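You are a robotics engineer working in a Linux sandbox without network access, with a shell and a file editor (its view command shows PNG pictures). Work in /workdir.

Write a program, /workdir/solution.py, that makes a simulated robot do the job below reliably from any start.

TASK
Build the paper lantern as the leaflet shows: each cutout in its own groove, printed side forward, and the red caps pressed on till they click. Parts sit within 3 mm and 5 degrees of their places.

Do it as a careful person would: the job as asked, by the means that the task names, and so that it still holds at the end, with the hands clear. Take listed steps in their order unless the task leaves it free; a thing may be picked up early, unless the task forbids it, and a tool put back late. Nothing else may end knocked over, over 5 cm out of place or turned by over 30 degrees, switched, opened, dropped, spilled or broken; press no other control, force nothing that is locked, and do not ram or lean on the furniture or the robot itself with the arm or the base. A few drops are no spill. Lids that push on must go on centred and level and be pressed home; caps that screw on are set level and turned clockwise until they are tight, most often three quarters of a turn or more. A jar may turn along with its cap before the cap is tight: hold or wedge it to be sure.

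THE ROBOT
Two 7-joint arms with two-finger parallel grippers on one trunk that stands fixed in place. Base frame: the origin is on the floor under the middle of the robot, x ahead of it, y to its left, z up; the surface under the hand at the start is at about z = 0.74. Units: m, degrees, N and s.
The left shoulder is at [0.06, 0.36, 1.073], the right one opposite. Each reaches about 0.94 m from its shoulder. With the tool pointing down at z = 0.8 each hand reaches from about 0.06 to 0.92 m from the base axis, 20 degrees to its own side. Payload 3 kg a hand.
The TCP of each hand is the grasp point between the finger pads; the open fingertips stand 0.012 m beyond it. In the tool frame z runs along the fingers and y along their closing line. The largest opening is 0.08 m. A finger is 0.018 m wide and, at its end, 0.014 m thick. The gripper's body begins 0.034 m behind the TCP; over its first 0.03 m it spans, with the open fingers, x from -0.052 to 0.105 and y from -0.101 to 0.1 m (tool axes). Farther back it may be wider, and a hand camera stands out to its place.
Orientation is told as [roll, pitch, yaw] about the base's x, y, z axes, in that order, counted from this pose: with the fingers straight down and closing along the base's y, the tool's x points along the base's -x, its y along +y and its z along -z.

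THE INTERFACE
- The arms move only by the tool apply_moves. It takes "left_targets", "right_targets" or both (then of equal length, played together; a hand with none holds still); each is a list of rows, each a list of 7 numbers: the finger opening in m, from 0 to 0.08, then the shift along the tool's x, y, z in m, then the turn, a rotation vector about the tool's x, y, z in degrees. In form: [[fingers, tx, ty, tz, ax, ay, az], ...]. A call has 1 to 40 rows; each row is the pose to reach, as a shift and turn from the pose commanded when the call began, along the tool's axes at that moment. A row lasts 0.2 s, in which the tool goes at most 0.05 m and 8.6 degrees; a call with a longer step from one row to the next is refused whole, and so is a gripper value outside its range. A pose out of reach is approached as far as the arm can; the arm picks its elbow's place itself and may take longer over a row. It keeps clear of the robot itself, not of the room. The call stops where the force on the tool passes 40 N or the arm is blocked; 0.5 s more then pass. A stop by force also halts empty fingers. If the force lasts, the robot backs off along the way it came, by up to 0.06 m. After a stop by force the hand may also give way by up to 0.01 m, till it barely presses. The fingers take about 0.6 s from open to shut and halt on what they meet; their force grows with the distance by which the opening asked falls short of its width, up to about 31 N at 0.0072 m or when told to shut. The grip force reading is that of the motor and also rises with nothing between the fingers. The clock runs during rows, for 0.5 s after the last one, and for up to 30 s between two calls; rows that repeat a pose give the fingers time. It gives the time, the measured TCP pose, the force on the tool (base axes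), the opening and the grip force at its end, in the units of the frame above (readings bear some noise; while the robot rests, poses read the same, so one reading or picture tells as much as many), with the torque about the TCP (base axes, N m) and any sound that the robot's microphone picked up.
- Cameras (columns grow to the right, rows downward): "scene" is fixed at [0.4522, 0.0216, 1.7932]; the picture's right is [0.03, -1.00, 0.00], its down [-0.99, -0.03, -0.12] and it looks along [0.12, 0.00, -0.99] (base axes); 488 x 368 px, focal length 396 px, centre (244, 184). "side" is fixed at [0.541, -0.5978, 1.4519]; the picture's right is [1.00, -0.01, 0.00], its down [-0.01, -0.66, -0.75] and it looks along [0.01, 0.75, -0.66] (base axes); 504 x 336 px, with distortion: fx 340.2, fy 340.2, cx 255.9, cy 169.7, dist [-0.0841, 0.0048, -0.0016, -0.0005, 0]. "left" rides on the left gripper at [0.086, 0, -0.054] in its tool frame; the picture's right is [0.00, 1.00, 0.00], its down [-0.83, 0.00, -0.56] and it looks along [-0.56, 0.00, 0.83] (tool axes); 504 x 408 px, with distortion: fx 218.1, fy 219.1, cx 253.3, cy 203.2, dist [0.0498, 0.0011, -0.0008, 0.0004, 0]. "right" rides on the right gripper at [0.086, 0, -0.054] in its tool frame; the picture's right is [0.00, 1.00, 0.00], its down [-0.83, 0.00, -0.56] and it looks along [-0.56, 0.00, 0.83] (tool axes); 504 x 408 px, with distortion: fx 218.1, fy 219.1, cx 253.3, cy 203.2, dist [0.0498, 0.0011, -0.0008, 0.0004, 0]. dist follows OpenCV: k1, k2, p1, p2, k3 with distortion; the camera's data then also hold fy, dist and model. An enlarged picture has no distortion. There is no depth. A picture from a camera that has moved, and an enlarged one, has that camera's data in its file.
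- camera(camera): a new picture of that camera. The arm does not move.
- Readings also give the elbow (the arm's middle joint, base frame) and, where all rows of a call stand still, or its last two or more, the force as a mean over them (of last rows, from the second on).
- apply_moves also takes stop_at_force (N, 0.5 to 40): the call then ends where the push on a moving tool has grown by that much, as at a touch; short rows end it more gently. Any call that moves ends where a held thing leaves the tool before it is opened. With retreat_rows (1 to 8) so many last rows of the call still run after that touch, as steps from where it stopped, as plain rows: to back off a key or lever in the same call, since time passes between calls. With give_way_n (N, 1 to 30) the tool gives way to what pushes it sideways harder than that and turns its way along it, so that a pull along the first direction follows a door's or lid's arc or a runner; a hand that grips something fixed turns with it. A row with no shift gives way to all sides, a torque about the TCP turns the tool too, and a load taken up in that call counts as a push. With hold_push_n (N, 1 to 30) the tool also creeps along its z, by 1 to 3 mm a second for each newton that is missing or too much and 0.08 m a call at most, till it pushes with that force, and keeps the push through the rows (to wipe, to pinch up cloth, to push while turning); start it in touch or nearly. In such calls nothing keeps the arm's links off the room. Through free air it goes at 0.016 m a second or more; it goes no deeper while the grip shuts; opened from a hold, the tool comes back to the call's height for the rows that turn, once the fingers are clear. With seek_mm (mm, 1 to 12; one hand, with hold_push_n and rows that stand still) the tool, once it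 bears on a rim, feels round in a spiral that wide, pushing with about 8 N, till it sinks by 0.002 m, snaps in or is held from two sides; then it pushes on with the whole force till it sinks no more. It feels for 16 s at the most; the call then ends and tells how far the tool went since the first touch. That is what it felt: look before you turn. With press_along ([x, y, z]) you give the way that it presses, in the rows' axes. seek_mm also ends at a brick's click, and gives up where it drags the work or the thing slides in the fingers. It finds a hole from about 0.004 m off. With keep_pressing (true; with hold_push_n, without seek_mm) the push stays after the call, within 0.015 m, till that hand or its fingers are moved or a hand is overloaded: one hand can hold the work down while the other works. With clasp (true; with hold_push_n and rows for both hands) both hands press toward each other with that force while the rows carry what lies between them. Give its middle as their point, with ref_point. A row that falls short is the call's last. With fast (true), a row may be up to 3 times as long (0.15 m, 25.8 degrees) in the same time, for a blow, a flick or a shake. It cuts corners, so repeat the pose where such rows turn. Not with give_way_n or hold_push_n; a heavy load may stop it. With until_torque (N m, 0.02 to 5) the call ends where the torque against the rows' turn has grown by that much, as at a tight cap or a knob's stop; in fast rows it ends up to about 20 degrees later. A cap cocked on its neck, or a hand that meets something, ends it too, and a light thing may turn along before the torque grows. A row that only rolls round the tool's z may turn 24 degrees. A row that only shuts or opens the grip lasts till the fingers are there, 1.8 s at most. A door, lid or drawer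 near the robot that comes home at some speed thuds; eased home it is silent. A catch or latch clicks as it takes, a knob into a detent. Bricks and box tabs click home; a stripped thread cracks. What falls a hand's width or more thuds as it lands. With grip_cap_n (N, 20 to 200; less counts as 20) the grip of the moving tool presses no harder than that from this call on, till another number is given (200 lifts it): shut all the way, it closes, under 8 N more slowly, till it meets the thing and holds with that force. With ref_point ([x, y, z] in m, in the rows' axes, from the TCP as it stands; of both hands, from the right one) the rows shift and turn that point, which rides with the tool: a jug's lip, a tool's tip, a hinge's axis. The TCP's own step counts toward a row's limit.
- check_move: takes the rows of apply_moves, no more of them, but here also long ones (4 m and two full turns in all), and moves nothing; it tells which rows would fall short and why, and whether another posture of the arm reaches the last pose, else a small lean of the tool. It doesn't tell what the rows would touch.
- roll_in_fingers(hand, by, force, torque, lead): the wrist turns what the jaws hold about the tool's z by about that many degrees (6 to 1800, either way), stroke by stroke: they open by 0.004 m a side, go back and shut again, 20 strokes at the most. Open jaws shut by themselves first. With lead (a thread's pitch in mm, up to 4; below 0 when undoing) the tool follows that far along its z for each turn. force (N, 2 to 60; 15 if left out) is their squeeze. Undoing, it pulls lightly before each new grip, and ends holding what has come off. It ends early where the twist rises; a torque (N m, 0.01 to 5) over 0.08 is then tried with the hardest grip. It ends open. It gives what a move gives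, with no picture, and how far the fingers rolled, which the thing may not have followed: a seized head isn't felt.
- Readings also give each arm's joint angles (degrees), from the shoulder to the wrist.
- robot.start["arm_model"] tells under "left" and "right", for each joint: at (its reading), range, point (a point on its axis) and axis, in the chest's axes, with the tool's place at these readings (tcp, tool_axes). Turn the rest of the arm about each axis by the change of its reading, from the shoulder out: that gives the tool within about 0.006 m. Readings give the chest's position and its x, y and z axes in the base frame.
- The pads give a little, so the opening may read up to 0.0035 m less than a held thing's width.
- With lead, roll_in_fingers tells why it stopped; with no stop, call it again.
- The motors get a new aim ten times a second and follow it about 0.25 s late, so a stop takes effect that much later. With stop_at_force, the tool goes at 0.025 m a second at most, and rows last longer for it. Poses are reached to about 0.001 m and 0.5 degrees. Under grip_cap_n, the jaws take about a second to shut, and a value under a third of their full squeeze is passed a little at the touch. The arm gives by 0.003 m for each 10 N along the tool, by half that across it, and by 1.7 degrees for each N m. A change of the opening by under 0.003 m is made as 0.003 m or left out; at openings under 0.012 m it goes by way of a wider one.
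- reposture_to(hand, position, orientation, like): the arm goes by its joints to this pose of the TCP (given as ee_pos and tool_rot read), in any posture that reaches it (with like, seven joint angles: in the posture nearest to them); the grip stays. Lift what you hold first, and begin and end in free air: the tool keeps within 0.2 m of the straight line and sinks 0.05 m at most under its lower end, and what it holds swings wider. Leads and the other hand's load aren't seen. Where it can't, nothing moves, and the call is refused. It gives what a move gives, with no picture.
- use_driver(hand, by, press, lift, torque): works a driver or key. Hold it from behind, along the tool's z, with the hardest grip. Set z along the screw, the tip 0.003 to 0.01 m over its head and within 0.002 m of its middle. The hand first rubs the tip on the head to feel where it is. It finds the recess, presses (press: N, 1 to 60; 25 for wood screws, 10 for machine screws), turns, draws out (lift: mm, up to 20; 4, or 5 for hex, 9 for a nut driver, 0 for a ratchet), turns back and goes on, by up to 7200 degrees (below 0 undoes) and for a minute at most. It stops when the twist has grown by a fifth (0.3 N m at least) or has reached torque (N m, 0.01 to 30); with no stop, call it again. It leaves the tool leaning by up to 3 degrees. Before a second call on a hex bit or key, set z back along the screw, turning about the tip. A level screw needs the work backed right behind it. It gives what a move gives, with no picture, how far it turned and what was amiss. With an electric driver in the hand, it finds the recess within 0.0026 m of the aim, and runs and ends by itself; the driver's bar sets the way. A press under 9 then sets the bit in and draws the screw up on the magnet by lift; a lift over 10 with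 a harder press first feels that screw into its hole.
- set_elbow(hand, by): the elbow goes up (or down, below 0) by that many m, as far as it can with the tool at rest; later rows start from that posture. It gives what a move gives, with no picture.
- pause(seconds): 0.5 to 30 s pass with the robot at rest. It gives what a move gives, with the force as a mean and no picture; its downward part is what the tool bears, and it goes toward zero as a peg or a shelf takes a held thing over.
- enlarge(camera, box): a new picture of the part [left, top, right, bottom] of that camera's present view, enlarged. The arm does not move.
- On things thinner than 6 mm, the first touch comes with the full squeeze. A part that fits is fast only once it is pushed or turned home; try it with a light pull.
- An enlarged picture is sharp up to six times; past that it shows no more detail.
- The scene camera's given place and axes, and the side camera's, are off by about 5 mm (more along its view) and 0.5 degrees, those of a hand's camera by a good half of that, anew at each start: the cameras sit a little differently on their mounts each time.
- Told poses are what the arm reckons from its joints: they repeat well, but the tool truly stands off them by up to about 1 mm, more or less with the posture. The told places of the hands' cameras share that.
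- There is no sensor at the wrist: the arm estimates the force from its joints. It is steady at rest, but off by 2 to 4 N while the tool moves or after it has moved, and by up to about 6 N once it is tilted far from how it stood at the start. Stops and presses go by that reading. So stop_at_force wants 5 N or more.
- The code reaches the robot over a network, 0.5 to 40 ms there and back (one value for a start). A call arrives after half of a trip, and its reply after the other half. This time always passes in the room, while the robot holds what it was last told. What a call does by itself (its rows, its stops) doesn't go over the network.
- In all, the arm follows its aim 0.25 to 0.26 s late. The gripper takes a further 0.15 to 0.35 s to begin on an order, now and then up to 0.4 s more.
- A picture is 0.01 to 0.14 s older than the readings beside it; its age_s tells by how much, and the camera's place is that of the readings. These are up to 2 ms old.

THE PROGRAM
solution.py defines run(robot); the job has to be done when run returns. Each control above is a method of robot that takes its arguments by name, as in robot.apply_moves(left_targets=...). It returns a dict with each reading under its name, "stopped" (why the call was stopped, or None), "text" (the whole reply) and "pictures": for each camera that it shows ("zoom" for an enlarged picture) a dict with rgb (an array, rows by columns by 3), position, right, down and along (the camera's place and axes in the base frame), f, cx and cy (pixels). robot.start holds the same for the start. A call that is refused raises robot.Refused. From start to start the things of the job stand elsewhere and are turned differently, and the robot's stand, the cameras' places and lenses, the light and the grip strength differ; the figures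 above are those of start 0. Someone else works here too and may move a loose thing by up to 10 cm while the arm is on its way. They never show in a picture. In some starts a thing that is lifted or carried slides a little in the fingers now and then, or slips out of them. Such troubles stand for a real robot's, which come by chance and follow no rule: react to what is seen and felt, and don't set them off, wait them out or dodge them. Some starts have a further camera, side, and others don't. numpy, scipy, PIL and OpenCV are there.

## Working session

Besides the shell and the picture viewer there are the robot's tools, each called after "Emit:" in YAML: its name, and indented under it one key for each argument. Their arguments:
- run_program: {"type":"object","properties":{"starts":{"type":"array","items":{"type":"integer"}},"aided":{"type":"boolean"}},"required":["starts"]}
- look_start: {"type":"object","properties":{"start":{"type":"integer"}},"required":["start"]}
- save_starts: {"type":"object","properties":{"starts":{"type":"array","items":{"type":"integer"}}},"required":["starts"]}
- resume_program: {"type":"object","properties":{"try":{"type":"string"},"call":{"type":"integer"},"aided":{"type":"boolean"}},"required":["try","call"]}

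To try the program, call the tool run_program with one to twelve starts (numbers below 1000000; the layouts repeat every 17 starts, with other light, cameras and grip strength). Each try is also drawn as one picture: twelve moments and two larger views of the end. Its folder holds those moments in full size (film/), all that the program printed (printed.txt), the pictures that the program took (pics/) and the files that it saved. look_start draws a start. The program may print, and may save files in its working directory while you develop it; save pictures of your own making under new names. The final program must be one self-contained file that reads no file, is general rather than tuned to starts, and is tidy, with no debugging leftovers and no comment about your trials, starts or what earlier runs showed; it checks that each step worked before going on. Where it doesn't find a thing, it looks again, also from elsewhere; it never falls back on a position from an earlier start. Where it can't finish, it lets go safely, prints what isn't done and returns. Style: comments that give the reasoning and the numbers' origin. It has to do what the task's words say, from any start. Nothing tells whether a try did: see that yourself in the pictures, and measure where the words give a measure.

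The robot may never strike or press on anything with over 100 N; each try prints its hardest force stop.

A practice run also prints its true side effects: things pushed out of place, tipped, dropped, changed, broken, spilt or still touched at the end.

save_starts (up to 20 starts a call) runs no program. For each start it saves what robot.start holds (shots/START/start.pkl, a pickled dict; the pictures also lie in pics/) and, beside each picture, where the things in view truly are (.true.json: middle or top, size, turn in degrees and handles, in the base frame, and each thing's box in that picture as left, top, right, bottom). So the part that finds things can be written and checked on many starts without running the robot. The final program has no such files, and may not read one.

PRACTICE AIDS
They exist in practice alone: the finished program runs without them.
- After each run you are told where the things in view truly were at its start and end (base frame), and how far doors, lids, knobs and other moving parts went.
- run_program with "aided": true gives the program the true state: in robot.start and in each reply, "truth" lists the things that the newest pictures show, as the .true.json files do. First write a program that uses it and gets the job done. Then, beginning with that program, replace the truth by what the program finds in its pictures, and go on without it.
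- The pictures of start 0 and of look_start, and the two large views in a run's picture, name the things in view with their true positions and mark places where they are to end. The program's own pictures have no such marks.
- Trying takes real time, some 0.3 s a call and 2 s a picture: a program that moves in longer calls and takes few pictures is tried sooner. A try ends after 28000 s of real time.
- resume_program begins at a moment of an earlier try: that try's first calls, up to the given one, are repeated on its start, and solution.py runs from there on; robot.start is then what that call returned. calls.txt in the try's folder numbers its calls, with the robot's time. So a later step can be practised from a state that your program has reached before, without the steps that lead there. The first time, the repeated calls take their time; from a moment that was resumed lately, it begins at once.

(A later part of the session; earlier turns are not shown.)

```bash
cd /workdir; ls runs | tail -15; wc -l src/*.py; python dev/sumry.py 043 | head -60
```

```text
042_start4
042_start5
042_start7
043_start136
043_start137
043_start138
043_start139
043_start140
043_start141
043_start142
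043_start143
043_start144
043_start145
043_start146
043_start147
    23 src/00_head.py
   222 src/10_geometry.py
   133 src/20_parts.py
   232 src/30_vision.py
    55 src/35_search.py
   262 src/40_arm.py
   179 src/45_kinds.py
   132 src/47_colour.py
   164 src/50_bench.py
   319 src/55_finder.py
   163 src/58_planner.py
   408 src/60_builder.py
  2292 total
== 043_start136
128 210.7 show_card left
131 219.4  -> [420.9 -199.6 1149.0] F [1.2 -1.3 -1.3] w 80.0 g 0 right hand out of reach, approached as far as the arm can: row 1
320 478.0 end cpu 46
== 043_start137
319 478.9 end cpu 45
== 043_start138
 79 141.4  -> [387.7 -205.8 934.4] F [0.4 -0.3 0.8] w 51.1 g 0 left hand out of reach, approached as far as the arm can: row 19 (row 19: the arm would meet the o
 81 142.2  -> [387.8 -205.9 933.6] F [0.2 -1.0 0.9] w 51.1 g 0 left hand out of reach, approached as far as the arm can: row 1 (row 1: the arm would meet the oth
 81 142.2 TROUBLE something is in the way above the tealight
 82 143.0  -> [387.7 -205.7 934.7] F [0.3 -0.4 0.7] w 51.1 g 0 left hand out of reach, approached as far as the arm can: row 1 (row 1: the arm would meet the oth
 98 181.0  -> [385.5 -207.4 933.6] F [-0.7 0.1 -0.6] w 51.1 g 0 left hand out of reach, approached as far as the arm can: row 19 (row 19: the arm would meet the 
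100 181.9  -> [385.1 -209.1 926.3] F [-1.2 -1.4 0.3] w 51.1 g 0 left hand out of reach, approached as far as the arm can: row 1 (row 1: the arm would meet the ot
101 182.7  -> [385.2 -208.9 929.6] F [-1.0 -0.7 -0.5] w 51.1 g 0 left hand out of reach, approached as far as the arm can: row 1 (row 1: the arm would meet the o
117 221.5  -> [387.5 -205.0 932.1] F [0.2 -1.2 0.2] w 51.1 g 0 left hand out of reach, approached as far as the arm can: row 18 (row 18: the arm would meet the o
119 222.3  -> [387.6 -204.8 931.2] F [0.0 -1.4 0.1] w 51.1 g 0 left hand out of reach, approached as far as the arm can: row 1 (row 1: the arm would meet the oth
120 223.1  -> [387.5 -204.8 932.4] F [0.3 -1.1 0.1] w 51.1 g 0 left hand out of reach, approached as far as the arm can: row 1 (row 1: the arm would meet the oth
136 262.0  -> [387.9 -204.2 931.9] F [-0.1 -0.3 -0.9] w 51.1 g 0 left hand out of reach, approached as far as the arm can: row 18 (row 18: the arm would meet the
138 262.9  -> [388.2 -204.7 930.6] F [-0.3 -0.2 -0.9] w 51.1 g 0 left hand out of reach, approached as far as the arm can: row 1 (row 1: the arm would meet the o
155 302.8  -> [387.6 -204.7 931.5] F [-0.7 -0.1 -0.4] w 51.1 g 0 left hand out of reach, approached as far as the arm can: row 18 (row 18: the arm would meet the
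157 303.6  -> [387.5 -204.6 931.6] F [-0.8 -0.1 -0.3] w 51.1 g 0 left hand out of reach, approached as far as the arm can: row 1 (row 1: the arm would meet the o
158 305.6  -> [387.8 -203.8 954.3] F [0.3 -0.9 -0.5] w 51.1 g 0 left hand out of reach, approached as far as the arm can: row 2 (row 2: the arm would meet the ot
174 345.3  -> [388.5 -204.6 934.1] F [0.1 -0.2 -1.4] w 51.1 g 0 left hand out of reach, approached as far as the arm can: row 18 (row 18: the arm would meet the 
176 346.1  -> [388.4 -204.5 934.2] F [0.3 0.1 -1.0] w 51.1 g 0 left hand out of reach, approached as far as the arm can: row 1 (row 1: the arm would meet the oth
193 387.2  -> [387.4 -202.4 931.8] F [0.6 -0.3 -0.7] w 51.1 g 0 left hand out of reach, approached as far as the arm can: row 18 (row 18: the arm would meet the 
195 388.0  -> [387.6 -203.2 927.9] F [0.4 -0.5 -0.6] w 51.1 g 0 left hand out of reach, approached as far as the arm can: row 1 (row 1: the arm would meet the ot
212 430.0  -> [385.7 -204.6 931.9] F [0.2 -0.7 -0.9] w 51.1 g 0 left hand out of reach, approached as far as the arm can: row 18 (row 18: the arm would meet the 
214 430.8  -> [385.5 -205.6 926.3] F [0.3 -0.3 0.5] w 51.1 g 0 left hand out of reach, approached as far as the arm can: row 1 (row 1: the arm would meet the oth
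215 431.7  -> [385.7 -205.4 926.8] F [-0.3 0.0 0.6] w 51.1 g 0 left hand out of reach, approached as far as the arm can: row 1 (row 1: the arm would meet the oth
231 470.8  -> [386.6 -204.8 933.9] F [-0.3 -0.5 -0.7] w 51.1 g 0 left hand out of reach, approached as far as the arm can: row 18 (row 18: the arm would meet the
233 471.6  -> [386.8 -205.5 931.0] F [-0.4 -0.3 -0.1] w 51.1 g 0 left hand out of reach, approached as far as the arm can: row 1 (row 1: the arm would meet the o
234 472.4  -> [386.9 -205.5 932.3] F [0.1 -0.8 -0.5] w 51.1 g 0 left hand out of reach, approached as far as the arm can: row 1 (row 1: the arm would meet the ot
250 511.5  -> [384.8 -203.5 933.5] F [-0.1 -0.4 -0.4] w 51.1 g 0 left hand out of reach, approached as far as the arm can: row 18 (row 18: the arm would meet the
252 512.4  -> [384.9 -204.6 929.7] F [0.2 0.3 0.5] w 51.1 g 0 left hand out of reach, approached as far as the arm can: row 1 (row 1: the arm would meet the othe
253 513.2  -> [384.8 -204.6 930.9] F [-0.2 0.6 0.1] w 51.1 g 0 left hand out of reach, approached as far as the arm can: row 1 (row 1: the arm would meet the oth
269 552.5  -> [387.3 -205.6 935.4] F [-0.8 -0.9 -1.6] w 51.1 g 0 left hand out of reach, approached as far as the arm can: row 18 (row 18: the arm would meet the
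271 553.3  -> [387.7 -205.3 935.7] F [-0.7 -1.1 -1.2] w 51.1 g 0 left hand out of reach, approached as far as the arm can: row 1 (row 1: the arm would meet the o
288 593.5  -> [384.7 -203.5 933.4] F [-0.2 0.0 -1.1] w 51.1 g 0 left hand out of reach, approached as far as the arm can: row 18 (row 18: the arm would meet the 
290 594.4  -> [385.0 -204.3 929.6] F [0.1 -0.7 -0.2] w 51.1 g 0 left hand out of reach, approached as far as the arm can: row 1 (row 1: the arm would meet the ot
291 595.2  -> [385.0 -204.2 929.6] F [0.1 -0.7 -0.2] w 51.1 g 0 left hand out of reach, approached as far as the arm can: row 1 (row 1: the arm would meet the ot
307 634.2  -> [385.7 -205.1 934.0] F [-1.2 -1.4 -0.6] w 51.1 g 0 left hand out of reach, approached as far as the arm can: row 18 (row 18: the arm would meet the
309 635.1  -> [386.8 -206.2 928.6] F [0.5 -1.0 -0.2] w 51.1 g 0 left hand out of reach, approached as far as the arm can: row 1 (row 1: the arm would meet the ot
310 635.9  -> [386.5 -206.0 929.9] F [-0.4 -0.9 0.3] w 51.1 g 0 left hand out of reach, approached as far as the arm can: row 1 (row 1: the arm would meet the ot
326 674.7  -> [390.2 -203.2 933.0] F [0.1 -0.5 -0.2] w 51.1 g 0 left hand out of reach, approached as far as the arm can: row 18 (row 18: the arm would meet the 
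328 675.5  -> [390.4 -204.0 930.3] F [-0.4 -0.8 -0.9] w 51.1 g 0 left hand out of reach, approached as far as the arm can: row 1 (row 1: the arm would meet the o
328 675.5 TROUBLE the tealight couldn't be built in
330 679.5 end cpu 196
== 043_start139
110 193.6 show_card left
113 202.4  -> [419.6 -201.1 1148.0] F [-1.2 -0.4 -0.2] w 79.9 g 0 right hand out of reach, approached as far as the arm can: row 1
114 202.4 TROUBLE the diffuser can't be made out in the fingers
118 208.4 show_card left
121 217.2  -> [417.8 -199.5 1147.5] F [-2.1 1.4 0.0] w 79.9 g 0 right hand out of reach, approached as far as the arm can: row 1
122 217.2 TROUBLE the diffuser can't be made out in the fingers
126 223.4 show_card left
129 232.4  -> [417.4 -199.6 1148.4] F [-2.2 -0.2 -0.1] w 79.9 g 0 right hand out of reach, approached as far as the arm can: row 1
130 232.4 TROUBLE the diffuser can't be made out in the fingers
135 241.3 TROUBLE something is in the way above the diffuser's place
139 243.4 show_card left
142 252.4  -> [417.9 -199.0 1148.6] F [-1.7 0.0 -0.2] w 79.9 g 0 right hand out of reach, approached as far as the arm can: row 1Exception ignored on flushing sys.stdout:
BrokenPipeError: [Errno 32] Broken pipe
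```

```bash
cd /workdir; cat src/60_builder.py
```

```text
# ----------------------------------------------------------------------------------------------
# Building
# ----------------------------------------------------------------------------------------------

ALIGNED = 0.6    # degrees. Any turn of the tool misses by about 0.3, so a smaller error is only made up for by a shift


def in_frame(x, y, z, yaws):
    return [upright(x * MM, y * MM, z * MM, yaw) for yaw in yaws]


def between_pads(part, held):
    """The pads turn a part square to them and bring it to the middle."""
    axis = held[:3, 1] if part.kind is CARDS else held[:3, 2]
    squared = (0, np.sign(axis[1]), 0) if part.kind is CARDS else axis * (1, 0, 1)
    held = pose(rotation=swing(axis, unit(squared))) @ held
    return shifted(held, (0, -held[1, 3], 0))


class Builder:
    def __init__(self, robot):
        self.bench = Bench(robot)
        self.finder, self.planner = Finder(self.bench), Planner(self.bench)

    # -- Taking a part

    def take(self, plan):
        """Look at the part from above and again from just over it, since it may have been moved; then lift it.
        One that needs an odd grip may not show from there, but has just been searched for."""
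        bench, part, hand = self.bench, plan.part, plan.hand
        corners = apply(part.T, part.shape.bounds)
        astray = part.kind is CARDS and not part.stand    # edge-on it would tell less than the search has
        bench.rise(hand)
        hand.opening = opening_for(part, plan.width)
        bench.travel(hand, shifted(backed(part.T @ plan.grasp, APPROACH[-1]), UP * 0.05))
        views = [] if astray else [hand.look(corners)]
        for body in filter(None, (part.stand, part)):
            if views and not bench.refit(views, body, 6) and not plan.odd:
                raise Trouble(f"the {body.name} isn't where it was", body)
        if not hand.move(backed(part.T @ plan.grasp, APPROACH[-1]), rest=2, stop_at_force=TOUCH):
            raise Trouble(f"something is in the way above the {part.name}", part)
        if views:
            views.append(hand.look(corners))
            if not (bench.refit(views[-1:], part, enough=0.55) and bench.refit(views, part) or plan.odd):
                raise Trouble(f"the {part.name} isn't where it was", part.stand or part)
            part.T = bench.lifted(part)
        self.close_on(plan)
        part.rested_at = hand.T @ part.T
        if astray:
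            hand.move(shifted(hand.T, 0.06 * self.planner.way_out(hand)), step=0.005, give_way_n=TOUCH)
        bench.rise(hand)

    def close_on(self, plan):
        """Go the last bit along the fingers and shut them on the part."""
        part, hand, grasp = plan.part, plan.hand, plan.part.T @ plan.grasp
        hand.move(backed(grasp, 0.025))
        if part.kind is CARDS and plan.width != CARDS.width:
            # Across a bar: till it lies on the middle of the pads, or the fingertips touch what it lies on.
            free = hand.move(backed(grasp, -7 * MM), step=0.002, stop_at_force=5)
        else:
            free = hand.move(grasp, rest=2, stop_at_force=TOUCH)
        if not free:    # fingertips that bear on something would jam as they shut
            hand.move(backed(hand.T, 0.4 * MM), rest=1)
        # A touch in the last 4 mm is the floor's, or the force reading's drift; one on the part comes sooner.
        x, y, z = (inverse(grasp) @ hand.T)[:3, 3] / MM
        arrived = np.hypot(x, y) < 2.5 and z > -4
        if arrived:
            hand.set_opening(0.0)
        # The pads give by up to 3.5 mm, and may turn a round part to its usual width. On nothing they read under 1 mm.
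        least = (plan.width if part.kind is CARDS else min(plan.width, part.kind.width)) - 4
        if not arrived or not least < hand.width / MM < plan.width + 2.5:
            hand.set_opening(opening_for(part, plan.width))
            hand.move(backed(grasp, APPROACH[-1]), step=0.01)
            raise Trouble(f"the fingers {'missed' if arrived else 'met something at'} the {part.name}", part)
        held = inverse(hand.reading()) @ part.T
        part.loosen(part.kind.slack, between_pads(part, held) if plan.width == part.kind.width else held)
        part.hand, part.stand, part.seat, part.shown, part.odd_grip = hand, None, None, False, plan.odd
        hand.held, hand.held_width = part, hand.width

    # -- Taking it anew, if it can't be set in as it is held

    def set_down(self, hand, T=None):
        """Set the held part down with the tool at this pose, else where it was taken from."""
        part = hand.held
        T = part.rested_at @ inverse(part.T) if T is None else T
        self.bench.travel(hand, T)
        hand.move(shifted(T, UP * 0.02), stop_at_force=TOUCH)
        hand.move(shifted(T, UP * -3 * MM), step=0.005, stop_at_force=TOUCH)
        hand.forget_load()
        hand.set_opening(hand.held_width + 13 * MM)
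        hand.move(backed(hand.T, APPROACH[-1]), step=0.01)
        return part

    def hand_over(self, giver, seats):
        """Pass the held part to the other hand, which takes it as it is to be set in."""
        bench, part, taker = self.bench, giver.held, self.bench.other(giver)
        for _ in range(3):
            _, T, grip = self.planner.meeting(giver, part.T, self.planner.final_grips(taker, part.kind, seats), 8)
            if T is None:
                raise DeadEnd(f"the {taker.side} hand can't take the {part.name} over")
            bench.travel(giver, T)
            expected, bounds = giver.T @ part.T, part.shape.bounds
            corners, views = apply(expected, 1.4 * bounds - 0.4 * bounds.mean(0)), []
            taker.opening = WIDE_OPEN
            for viewpoint in viewpoints(giver.T, part.T, grip):
                bench.travel(taker, viewpoint, alone=False)
                views.append(taker.look(corners))
            views.append(giver.look(corners))
            views[-1].blockers = []
            twin = Body(part.shape, expected, name=part.name)
            part.T = expected
            seen = self.finder.pin_down(views, part, twin, part.colour, giver.bodies() + bench.bodies())
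            part.T = inverse(giver.reading()) @ (twin.T if seen else expected)
            distance, angle = gap(twin.T @ grip, expected @ grip)
            if seen and distance < 0.025 and angle < 15:
                break
            self.step_back(taker)
        else:
            raise Trouble(f"the {part.name} can't be made out in the fingers")
        taker.opening = opening_for(part, part.kind.width)
        held, part.T = part.T, twin.T
        try:
            taker.move(backed(twin.T @ grip, APPROACH[-1]), rest=2)
            self.close_on(Plan(part, taker, grip, part.kind.width, False))
        except Trouble as trouble:
            part.T = held
            self.step_back(taker)
            raise Trouble(str(trouble))
        giver.held = None
        giver.set_opening(giver.held_width + 12 * MM)
        self.step_back(giver)
        return taker

    def step_back(self, hand):
        """Out from the meeting of the hands, and so far to the side that it can swing freely."""
        clear = backed(hand.T, 0.07)
        hand.move(clear, shifted(clear, (0, 0.12 * hand.sign, 0)), step=0.02)
        self.bench.park(hand)

    # -- Watching the part in the fingers. It can only slide between the pads: along x, along z and about y

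    def measure_load(self, hand, view):
        """Measure the held part, starting from its pose at the grasp (`prior`). The depth of a small thing shows
        poorly, so the simplest account that fits is taken: it has stayed, slid straight down, or turned as well."""
        part = hand.held
        view.blockers.remove(part)
        twin = Body(joined([(part.shape, part.prior)]), np.eye(4), hand=hand, name=part.name)
        snap([view], twin, grid_moves(z=np.arange(-3, 18, 0.3)), 0.4)
        slid = abs(twin.T[2, 3]) > 1.2 * MM
        twin.loosen((0.7, 0.4, 0.4, 0.5, 1, 0.5), twin.T if slid else np.eye(4))
        fit([view], [twin], reaches=(1.2, 0.8, 0.4))
        if twin.support < 0.75:
            slides = grid_moves(spread(6, 1.5), z=spread(12, 1.5), about_y=spread(24, 2))
            # With only its end left between the pads, it can rock and spin too.
            rocks = grid_moves(z=spread(6, 1.5), about_x=spread(8, 1), about_z=spread(6, 1.5))
            fine = grid_moves(spread(1, 0.5), z=spread(1.5, 0.5), about_y=spread(3, 1))
            for moves, blur in ((slides, 0.9), (rocks, 0.9), (slides, 0.9), (fine, 0.3)):
                snap([view], twin, moves, blur)
            fit([view], [twin.loosen((2, 0.7, 2, 2, 4, 2))], reaches=(4, 2.5, 1.5, 1, 0.6, 0.4))
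        if twin.support < 0.6:
            part.odd_grip = True
            raise Trouble(f"the {part.name} can't be made out in the fingers")
        part.T = twin.T @ part.prior

    def card_in_place(self, hand, view):
        """The hand's camera sees its card edge-on: all that tells is where the near end's two corners are."""
        card = hand.held
        view.blockers.remove(card)
        x = np.sign((inverse(card.T) @ MOUNT)[0, 3]) * CARD_HALF
        lines = [((x, y - 0.2, z), (x, y + 0.2, z)) for y in (-0.4, 0, 0.4) for z in (0, CARD_HEIGHT)]
        corners = Body(Shape(lines=lines), card.prior, (0.6, 0.01, 0.6, 0.01, 0.2, 0.01), hand, "corners")
        # Black out all of another hue than the card's end, so that edges behind it don't pass for its corners.
        own = sample(view.smooth, view.project(apply(view.place(corners), [(x * MM, 0, CARD_HEIGHT / 2 * MM)]))[0])
        unlike = np.linalg.norm((tint(view.smooth) - tint(own))[..., :2], axis=2, keepdims=True)
        view.smooth *= np.clip(2 - unlike / 3, 0, 1)
        fit([view], [corners], reaches=(1.5, 0.8))
        card.T = corners.T
        return corners.support > 0.8

    def show_card(self, hand):
        """Hold the card before the other hand's camera, which sees its face and so how it has slid."""
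        bench, card = self.bench, hand.held
        other = bench.other(hand)
        other.opening = WIDE_OPEN
        bench.travel(hand, pose((0.42, 0.06 * hand.sign, 1.08), FINGERS_DOWN))
        bench.travel(other, eye_pose(np.array([0.42, 0.30 * other.sign, 1.17]), -90 * other.sign, -20), alone=False)
        twin = Body(joined([(CARD, card.T)]), hand.reading(), name=card.name)
        view = other.look(apply(twin.T, twin.shape.bounds), margin=25)
        holder = hand.bodies()
        for reach, step, blur in ((16, 2, 1.5), (2, 0.5, 0.5)):
            snap([view], twin, grid_moves(spread(reach / 2, step), z=spread(reach, step),
                                          about_y=spread(1.25 * reach, step)), blur, holder)
        fit([view], [twin.loosen((3, 0.7, 3, 0.2, 2, 0.2))], holder, (2, 1, 0.6))
        if twin.support < 0.6:
            raise Trouble(f"the {card.name} can't be made out in the fingers")
        # One arm's told pose may be 2 mm off in the other's camera, so the card is measured from the finger on it.
        tool = Body(finger_back(other.sign), hand.reading(), (2, 0.01, 2, 0.01, 0.01, 0.01), name="finger")
        fit([view], [tool], reaches=(2, 1.2, 0.6))
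        card.loosen(card.slack, between_pads(card, inverse(tool.T) @ twin.T @ card.T))

    # -- Setting it in

    def sight(self, hand, seat, reach=0.0):
        """Measure the frame and the held part in the same pictures, so that the camera's errors cancel."""
        part, frame = hand.held, self.bench.frame
        load = apply(hand.T @ part.T, part.shape.bounds)
        views = [hand.look(np.vstack([load, apply(frame.T, FRAME.bounds)]))]
        if part.kind is CARDS:
            end = np.sign((inverse(part.T) @ MOUNT)[0, 3])
            near = np.array([[end * CARD_HALF, 0, 0], [end * CARD_HALF, 0, CARD_HEIGHT]]) * MM
            views.append(hand.look(apply(hand.T @ part.T, near), 25))
        else:
            views.append(hand.look(np.vstack([load, apply(frame.T @ seat, part.shape.bounds)]), 25))
        self.locate_frame(views, reach)
        if part.kind is not CARDS:
            self.measure_load(hand, views[-1])
        elif not self.card_in_place(hand, views[-1]) and not part.shown:
            before = part.prior
            self.show_card(hand)
            # If it hasn't slid, its corners just don't show against what lies behind them.
            distance, angle = gap(before, part.prior)
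            if distance < 1.2 * MM and angle < 0.6:
                part.loosen(part.slack, before).shown = True
            return False
        return True

    def locate_frame(self, views, reach):
        bench = self.bench
        if not bench.refit(views, bench.frame, reach, FLAT, 0.55):
            raise Trouble("the frame isn't where it was", bench.frame)

    def above(self, hand, seat, height, aside=0.0):
        """The tool's pose that holds its part so many mm over the seat, and aside along the cards."""
        place, held = self.bench.frame.T @ pose((aside * MM, 0, height * MM)) @ seat, hand.held.T
        if gap(hand.T @ held, place)[1] > ALIGNED:
            return place @ inverse(held)
        return shifted(hand.T, place[:3, 3] - (hand.T @ held)[:3, 3])

    def aim(self, hand, seats):
        """Bring the held part to 6 mm over the place where it enters the frame, and say which seat that is."""
        bench, part = self.bench, hand.held
        seat, far, height = None, True, part.kind.entry + 6
        askew = ALIGNED if part.kind in (CARDS, ROOFS) else 2    # a small part's tilt shows only to a degree or so
        for _ in range(10):
            if far:
                seat = self.planner.best_seat(hand, part.kind, part.T, seats, bench.room())[1]
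                if seat is None:
                    part.odd_grip = True
                    raise Trouble(f"the {hand.side} hand can't bring the {part.name} to its place")
                bench.travel(hand, self.above(hand, seat, height))
            elif not hand.move(self.above(hand, seat, height), rest=2, stop_at_force=TOUCH):
                raise Trouble(f"something is in the way above the {part.name}'s place")
            far = not self.sight(hand, seat, 6 * far)
            distance, angle = gap(hand.T, self.above(hand, seat, height))
            if not far and distance < 1.5 * MM and angle < askew:
                return seat
        raise Trouble(f"the {part.name} can't be lined up")

    def set_in(self, hand, seats):
        """Lower the held part onto its seat and let go."""
        bench, part, kind = self.bench, hand.held, hand.held.kind
        seat = self.aim(hand, seats)
        end = letting_go(kind, part.T) / MM
        # A card has 0.9 mm to spare at each end. If it keeps catching, later attempts aim beside the middle.
        aside = (0, 0, 0, 0.7, -0.7, 1.4, -1.4)[part.catches % 7]
        hand.move(self.above(hand, seat, kind.entry + 5, aside), rest=1)
        # All but the cards go on till they touch down. A cap rubs on its pin, so it may push harder.
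        hand.clicks = 0
        hand.move(self.above(hand, seat, end - 3 * (kind is not CARDS), aside), step=0.005,
                  stop_at_force=2 * TOUCH if kind is CAPS else TOUCH)
        short = (inverse(bench.frame.T @ seat) @ hand.reading() @ part.T)[2, 3] / MM - end
        if short > (5 if kind is CAPS else 2.5):
            part.catches += 1
            part.shown = False    # the knock may have turned it in the fingers
            hand.move(shifted(hand.T, UP * (kind.entry + 6 - end - short) * MM), step=0.01)
            raise Trouble(f"the {part.name} caught {short:.0f} mm short of its seat")
        if kind is CAPS and not hand.clicks:
            hand.move(hand.T, rest=8, hold_push_n=25)
        hand.forget_load()
        part.seat, part.T, part.clicked = seat, bench.frame.T @ seat, hand.clicks > 0
        hand.set_opening(max(kind.width + 9, 14) * MM)
        return part

    # -- Checking, and pressing home what isn't

    def seated(self, part, seat):
        """Look whether a part that was let go sits in this seat: aslant across the cards, so that its height shows."""
        bench, frame = self.bench, self.bench.frame
        twin = Body(part.shape, frame.T @ seat, name=part.name)
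        close = bench.look_at(twin, 25, heading(frame.T) + np.array([60, 90, 120, 240, 270, 300]), None, 0.25, part)
        hand = next(h for h in bench.hands if h.mount is close.mount)
        self.locate_frame([close, hand.look(apply(frame.T, FRAME.bounds))], 3)
        last, place = part.T, frame.T @ seat
        found = bench.refit([close], part.loosen(part.kind.slack, place), 0, enough=0.72)    # empty, up to 0.57
        found = found and gap(part.T, place)[0] < 3 * MM and angle_between(part.T[:3, 2], place[:3, 2]) < 4
        part.T = place if found else last
        return found

    def press(self, part, force):
        """Push on the top of a part in the frame with shut fingertips."""
        bench = self.bench
        top = bench.frame.T @ part.seat @ pose((0, 0, part.shape.bounds[:, 2].max() + FINGERTIP * MM))
        poses = [top @ tool_at(0, 0, spin, 0) for spin in range(0, 360, 30)]
        _, hand, T = min(((h.strain(T) + gap(h.T, T)[0], h, T) for h in bench.hands for T in poses), key=lambda o: o[0])
        bench.rise(hand)
        hand.opening, hand.clicks = 0.0, 0
        bench.travel(hand, shifted(T, UP * 0.03))
        hand.move(shifted(T, UP * -2 * MM), step=0.005, stop_at_force=TOUCH)
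        hand.move(hand.T, rest=10, hold_push_n=force)
        part.clicked |= hand.clicks > 0
        part.presses += 1
        hand.move(shifted(hand.T, UP * 0.04))

    def confirm(self, part):
        """Make sure of a part that has been set in. If it isn't there after all, it counts as lost."""
        if part.kind is CAPS and not part.clicked:
            self.press(part, 30)
        if not self.seated(part, part.seat):
            if part.kind is not TEALIGHTS:    # whose top is its flame
                self.press(part, 10)
            if not self.seated(part, part.seat):
                raise Trouble(f"the {part.name} doesn't sit in its place", part)
        if part.kind is CAPS and not part.clicked:
            if part.presses < 4:
                raise Trouble("the cap didn't click")
            print("A cap sits on its pin, but no click was heard under repeated firm pushes: it may not be fast.")

    # -- The leaflet's steps

    def find_again(self, body, seats):
        """Look for a thing that was dropped or moved. A part may even have fallen into its place."""
        if not isinstance(body, Part):
            return self.finder.follow(body)
        frame, body.seat = self.bench.frame, None
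        under = min(seats, key=lambda seat: gap(frame.T @ seat, body.T))
        if np.linalg.norm((frame.T @ under - body.T)[:2, 3]) < 0.03 and self.seated(body, under):
            body.seat = under
            return
        self.finder.search(body, [frame.T @ seat for seat in seats[::9]])
        for seat in seats:
            off = inverse(frame.T @ seat) @ body.T
            x, y, z = off[:3, 3] / MM
            if np.hypot(x, y) < 3 and z < body.kind.entry / 2 and np.linalg.norm(rotvec(off)) < 7:
                body.seat = seat

    def bring(self, name, seats):
        """Go on with whatever it takes next to get a part of this name into one of the seats."""
        bench = self.bench
        hand = next((h for h in bench.hands if h.held), None)
        if not hand:
            plan = self.planner.plan([p for p in bench.parts if p.name == name and p.seat is None], seats)
            self.take(plan)
            hand = plan.hand
        if hand.held.odd_grip and hand.held.needs_hand_over(-hand.held.T[2, :3]):
            hand = self.hand_over(hand, seats)
        elif hand.held.odd_grip:
            part = self.set_down(hand, self.planner.standing_place(hand))
            raise Trouble(f"the {name} had to be set down to be taken anew", part)
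        return self.set_in(hand, seats)

    def install(self, name, seats):
        """Bring one part of this name to one of those seats that are free. After a trouble, go on from what is left."""
        taken = [p.seat for p in self.bench.parts if p.name == name and p.seat is not None]
        seats = [s for s in seats if all(gap(s, other)[0] > 0.01 for other in taken)]
        part, lost, dead_ends = None, None, 0
        for _ in range(14):
            try:
                if lost:
                    self.find_again(lost, seats)
                    part, lost = lost if isinstance(lost, Part) else part, None
                if not part or part.seat is None:
                    part = self.bring(name, seats)
                return self.confirm(part)
            except Trouble as trouble:
                print(f"A setback: {trouble}.")
                lost = trouble.lost or lost
                dead_ends += isinstance(trouble, DeadEnd)
                if dead_ends == 3:
                    break
        raise Trouble(f"the {name} couldn't be built in")

    def build(self):
        """All the steps in the leaflet's order. However that ends, the hands then let go and get clear."""
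        around = range(0, 360, 10)
        rings = [T for s in (-1, 1) for T in in_frame(s * RING_X, RING_Y, FLOOR, around)]
        pins = [T for s in (-1, 1) for T in in_frame(s * PIN_X, 0, WALL_TOP + ROOF_PLATE, around)]
        grooves = [(name, in_frame(0, (3 - i) * GROOVE_PITCH, FLOOR, [0])) for i, name in enumerate(CARD_ORDER)]
        walls = in_frame(0, 0, WALL_TOP, (0, 180))
        steps = [("tealight", rings)] * 2 + grooves + [("roof", walls)] + [("cap", pins)] * 2
        try:
            self.finder.survey()
            while steps:
                self.install(*steps[0])
                del steps[0]
            print("The lantern is built.")
        except Trouble as trouble:
            print(f"Stopping, since {trouble}. Not in place: {', '.join(name for name, _ in steps)}.")
        for hand in sorted(self.bench.hands, key=lambda h: not h.held):
            try:
                if hand.held:
                    self.set_down(hand)
                self.bench.park(hand)
            except Trouble as trouble:
                print(f"The {hand.side} hand isn't clear, since {trouble}.")


def run(robot):
    Builder(robot).build()
```

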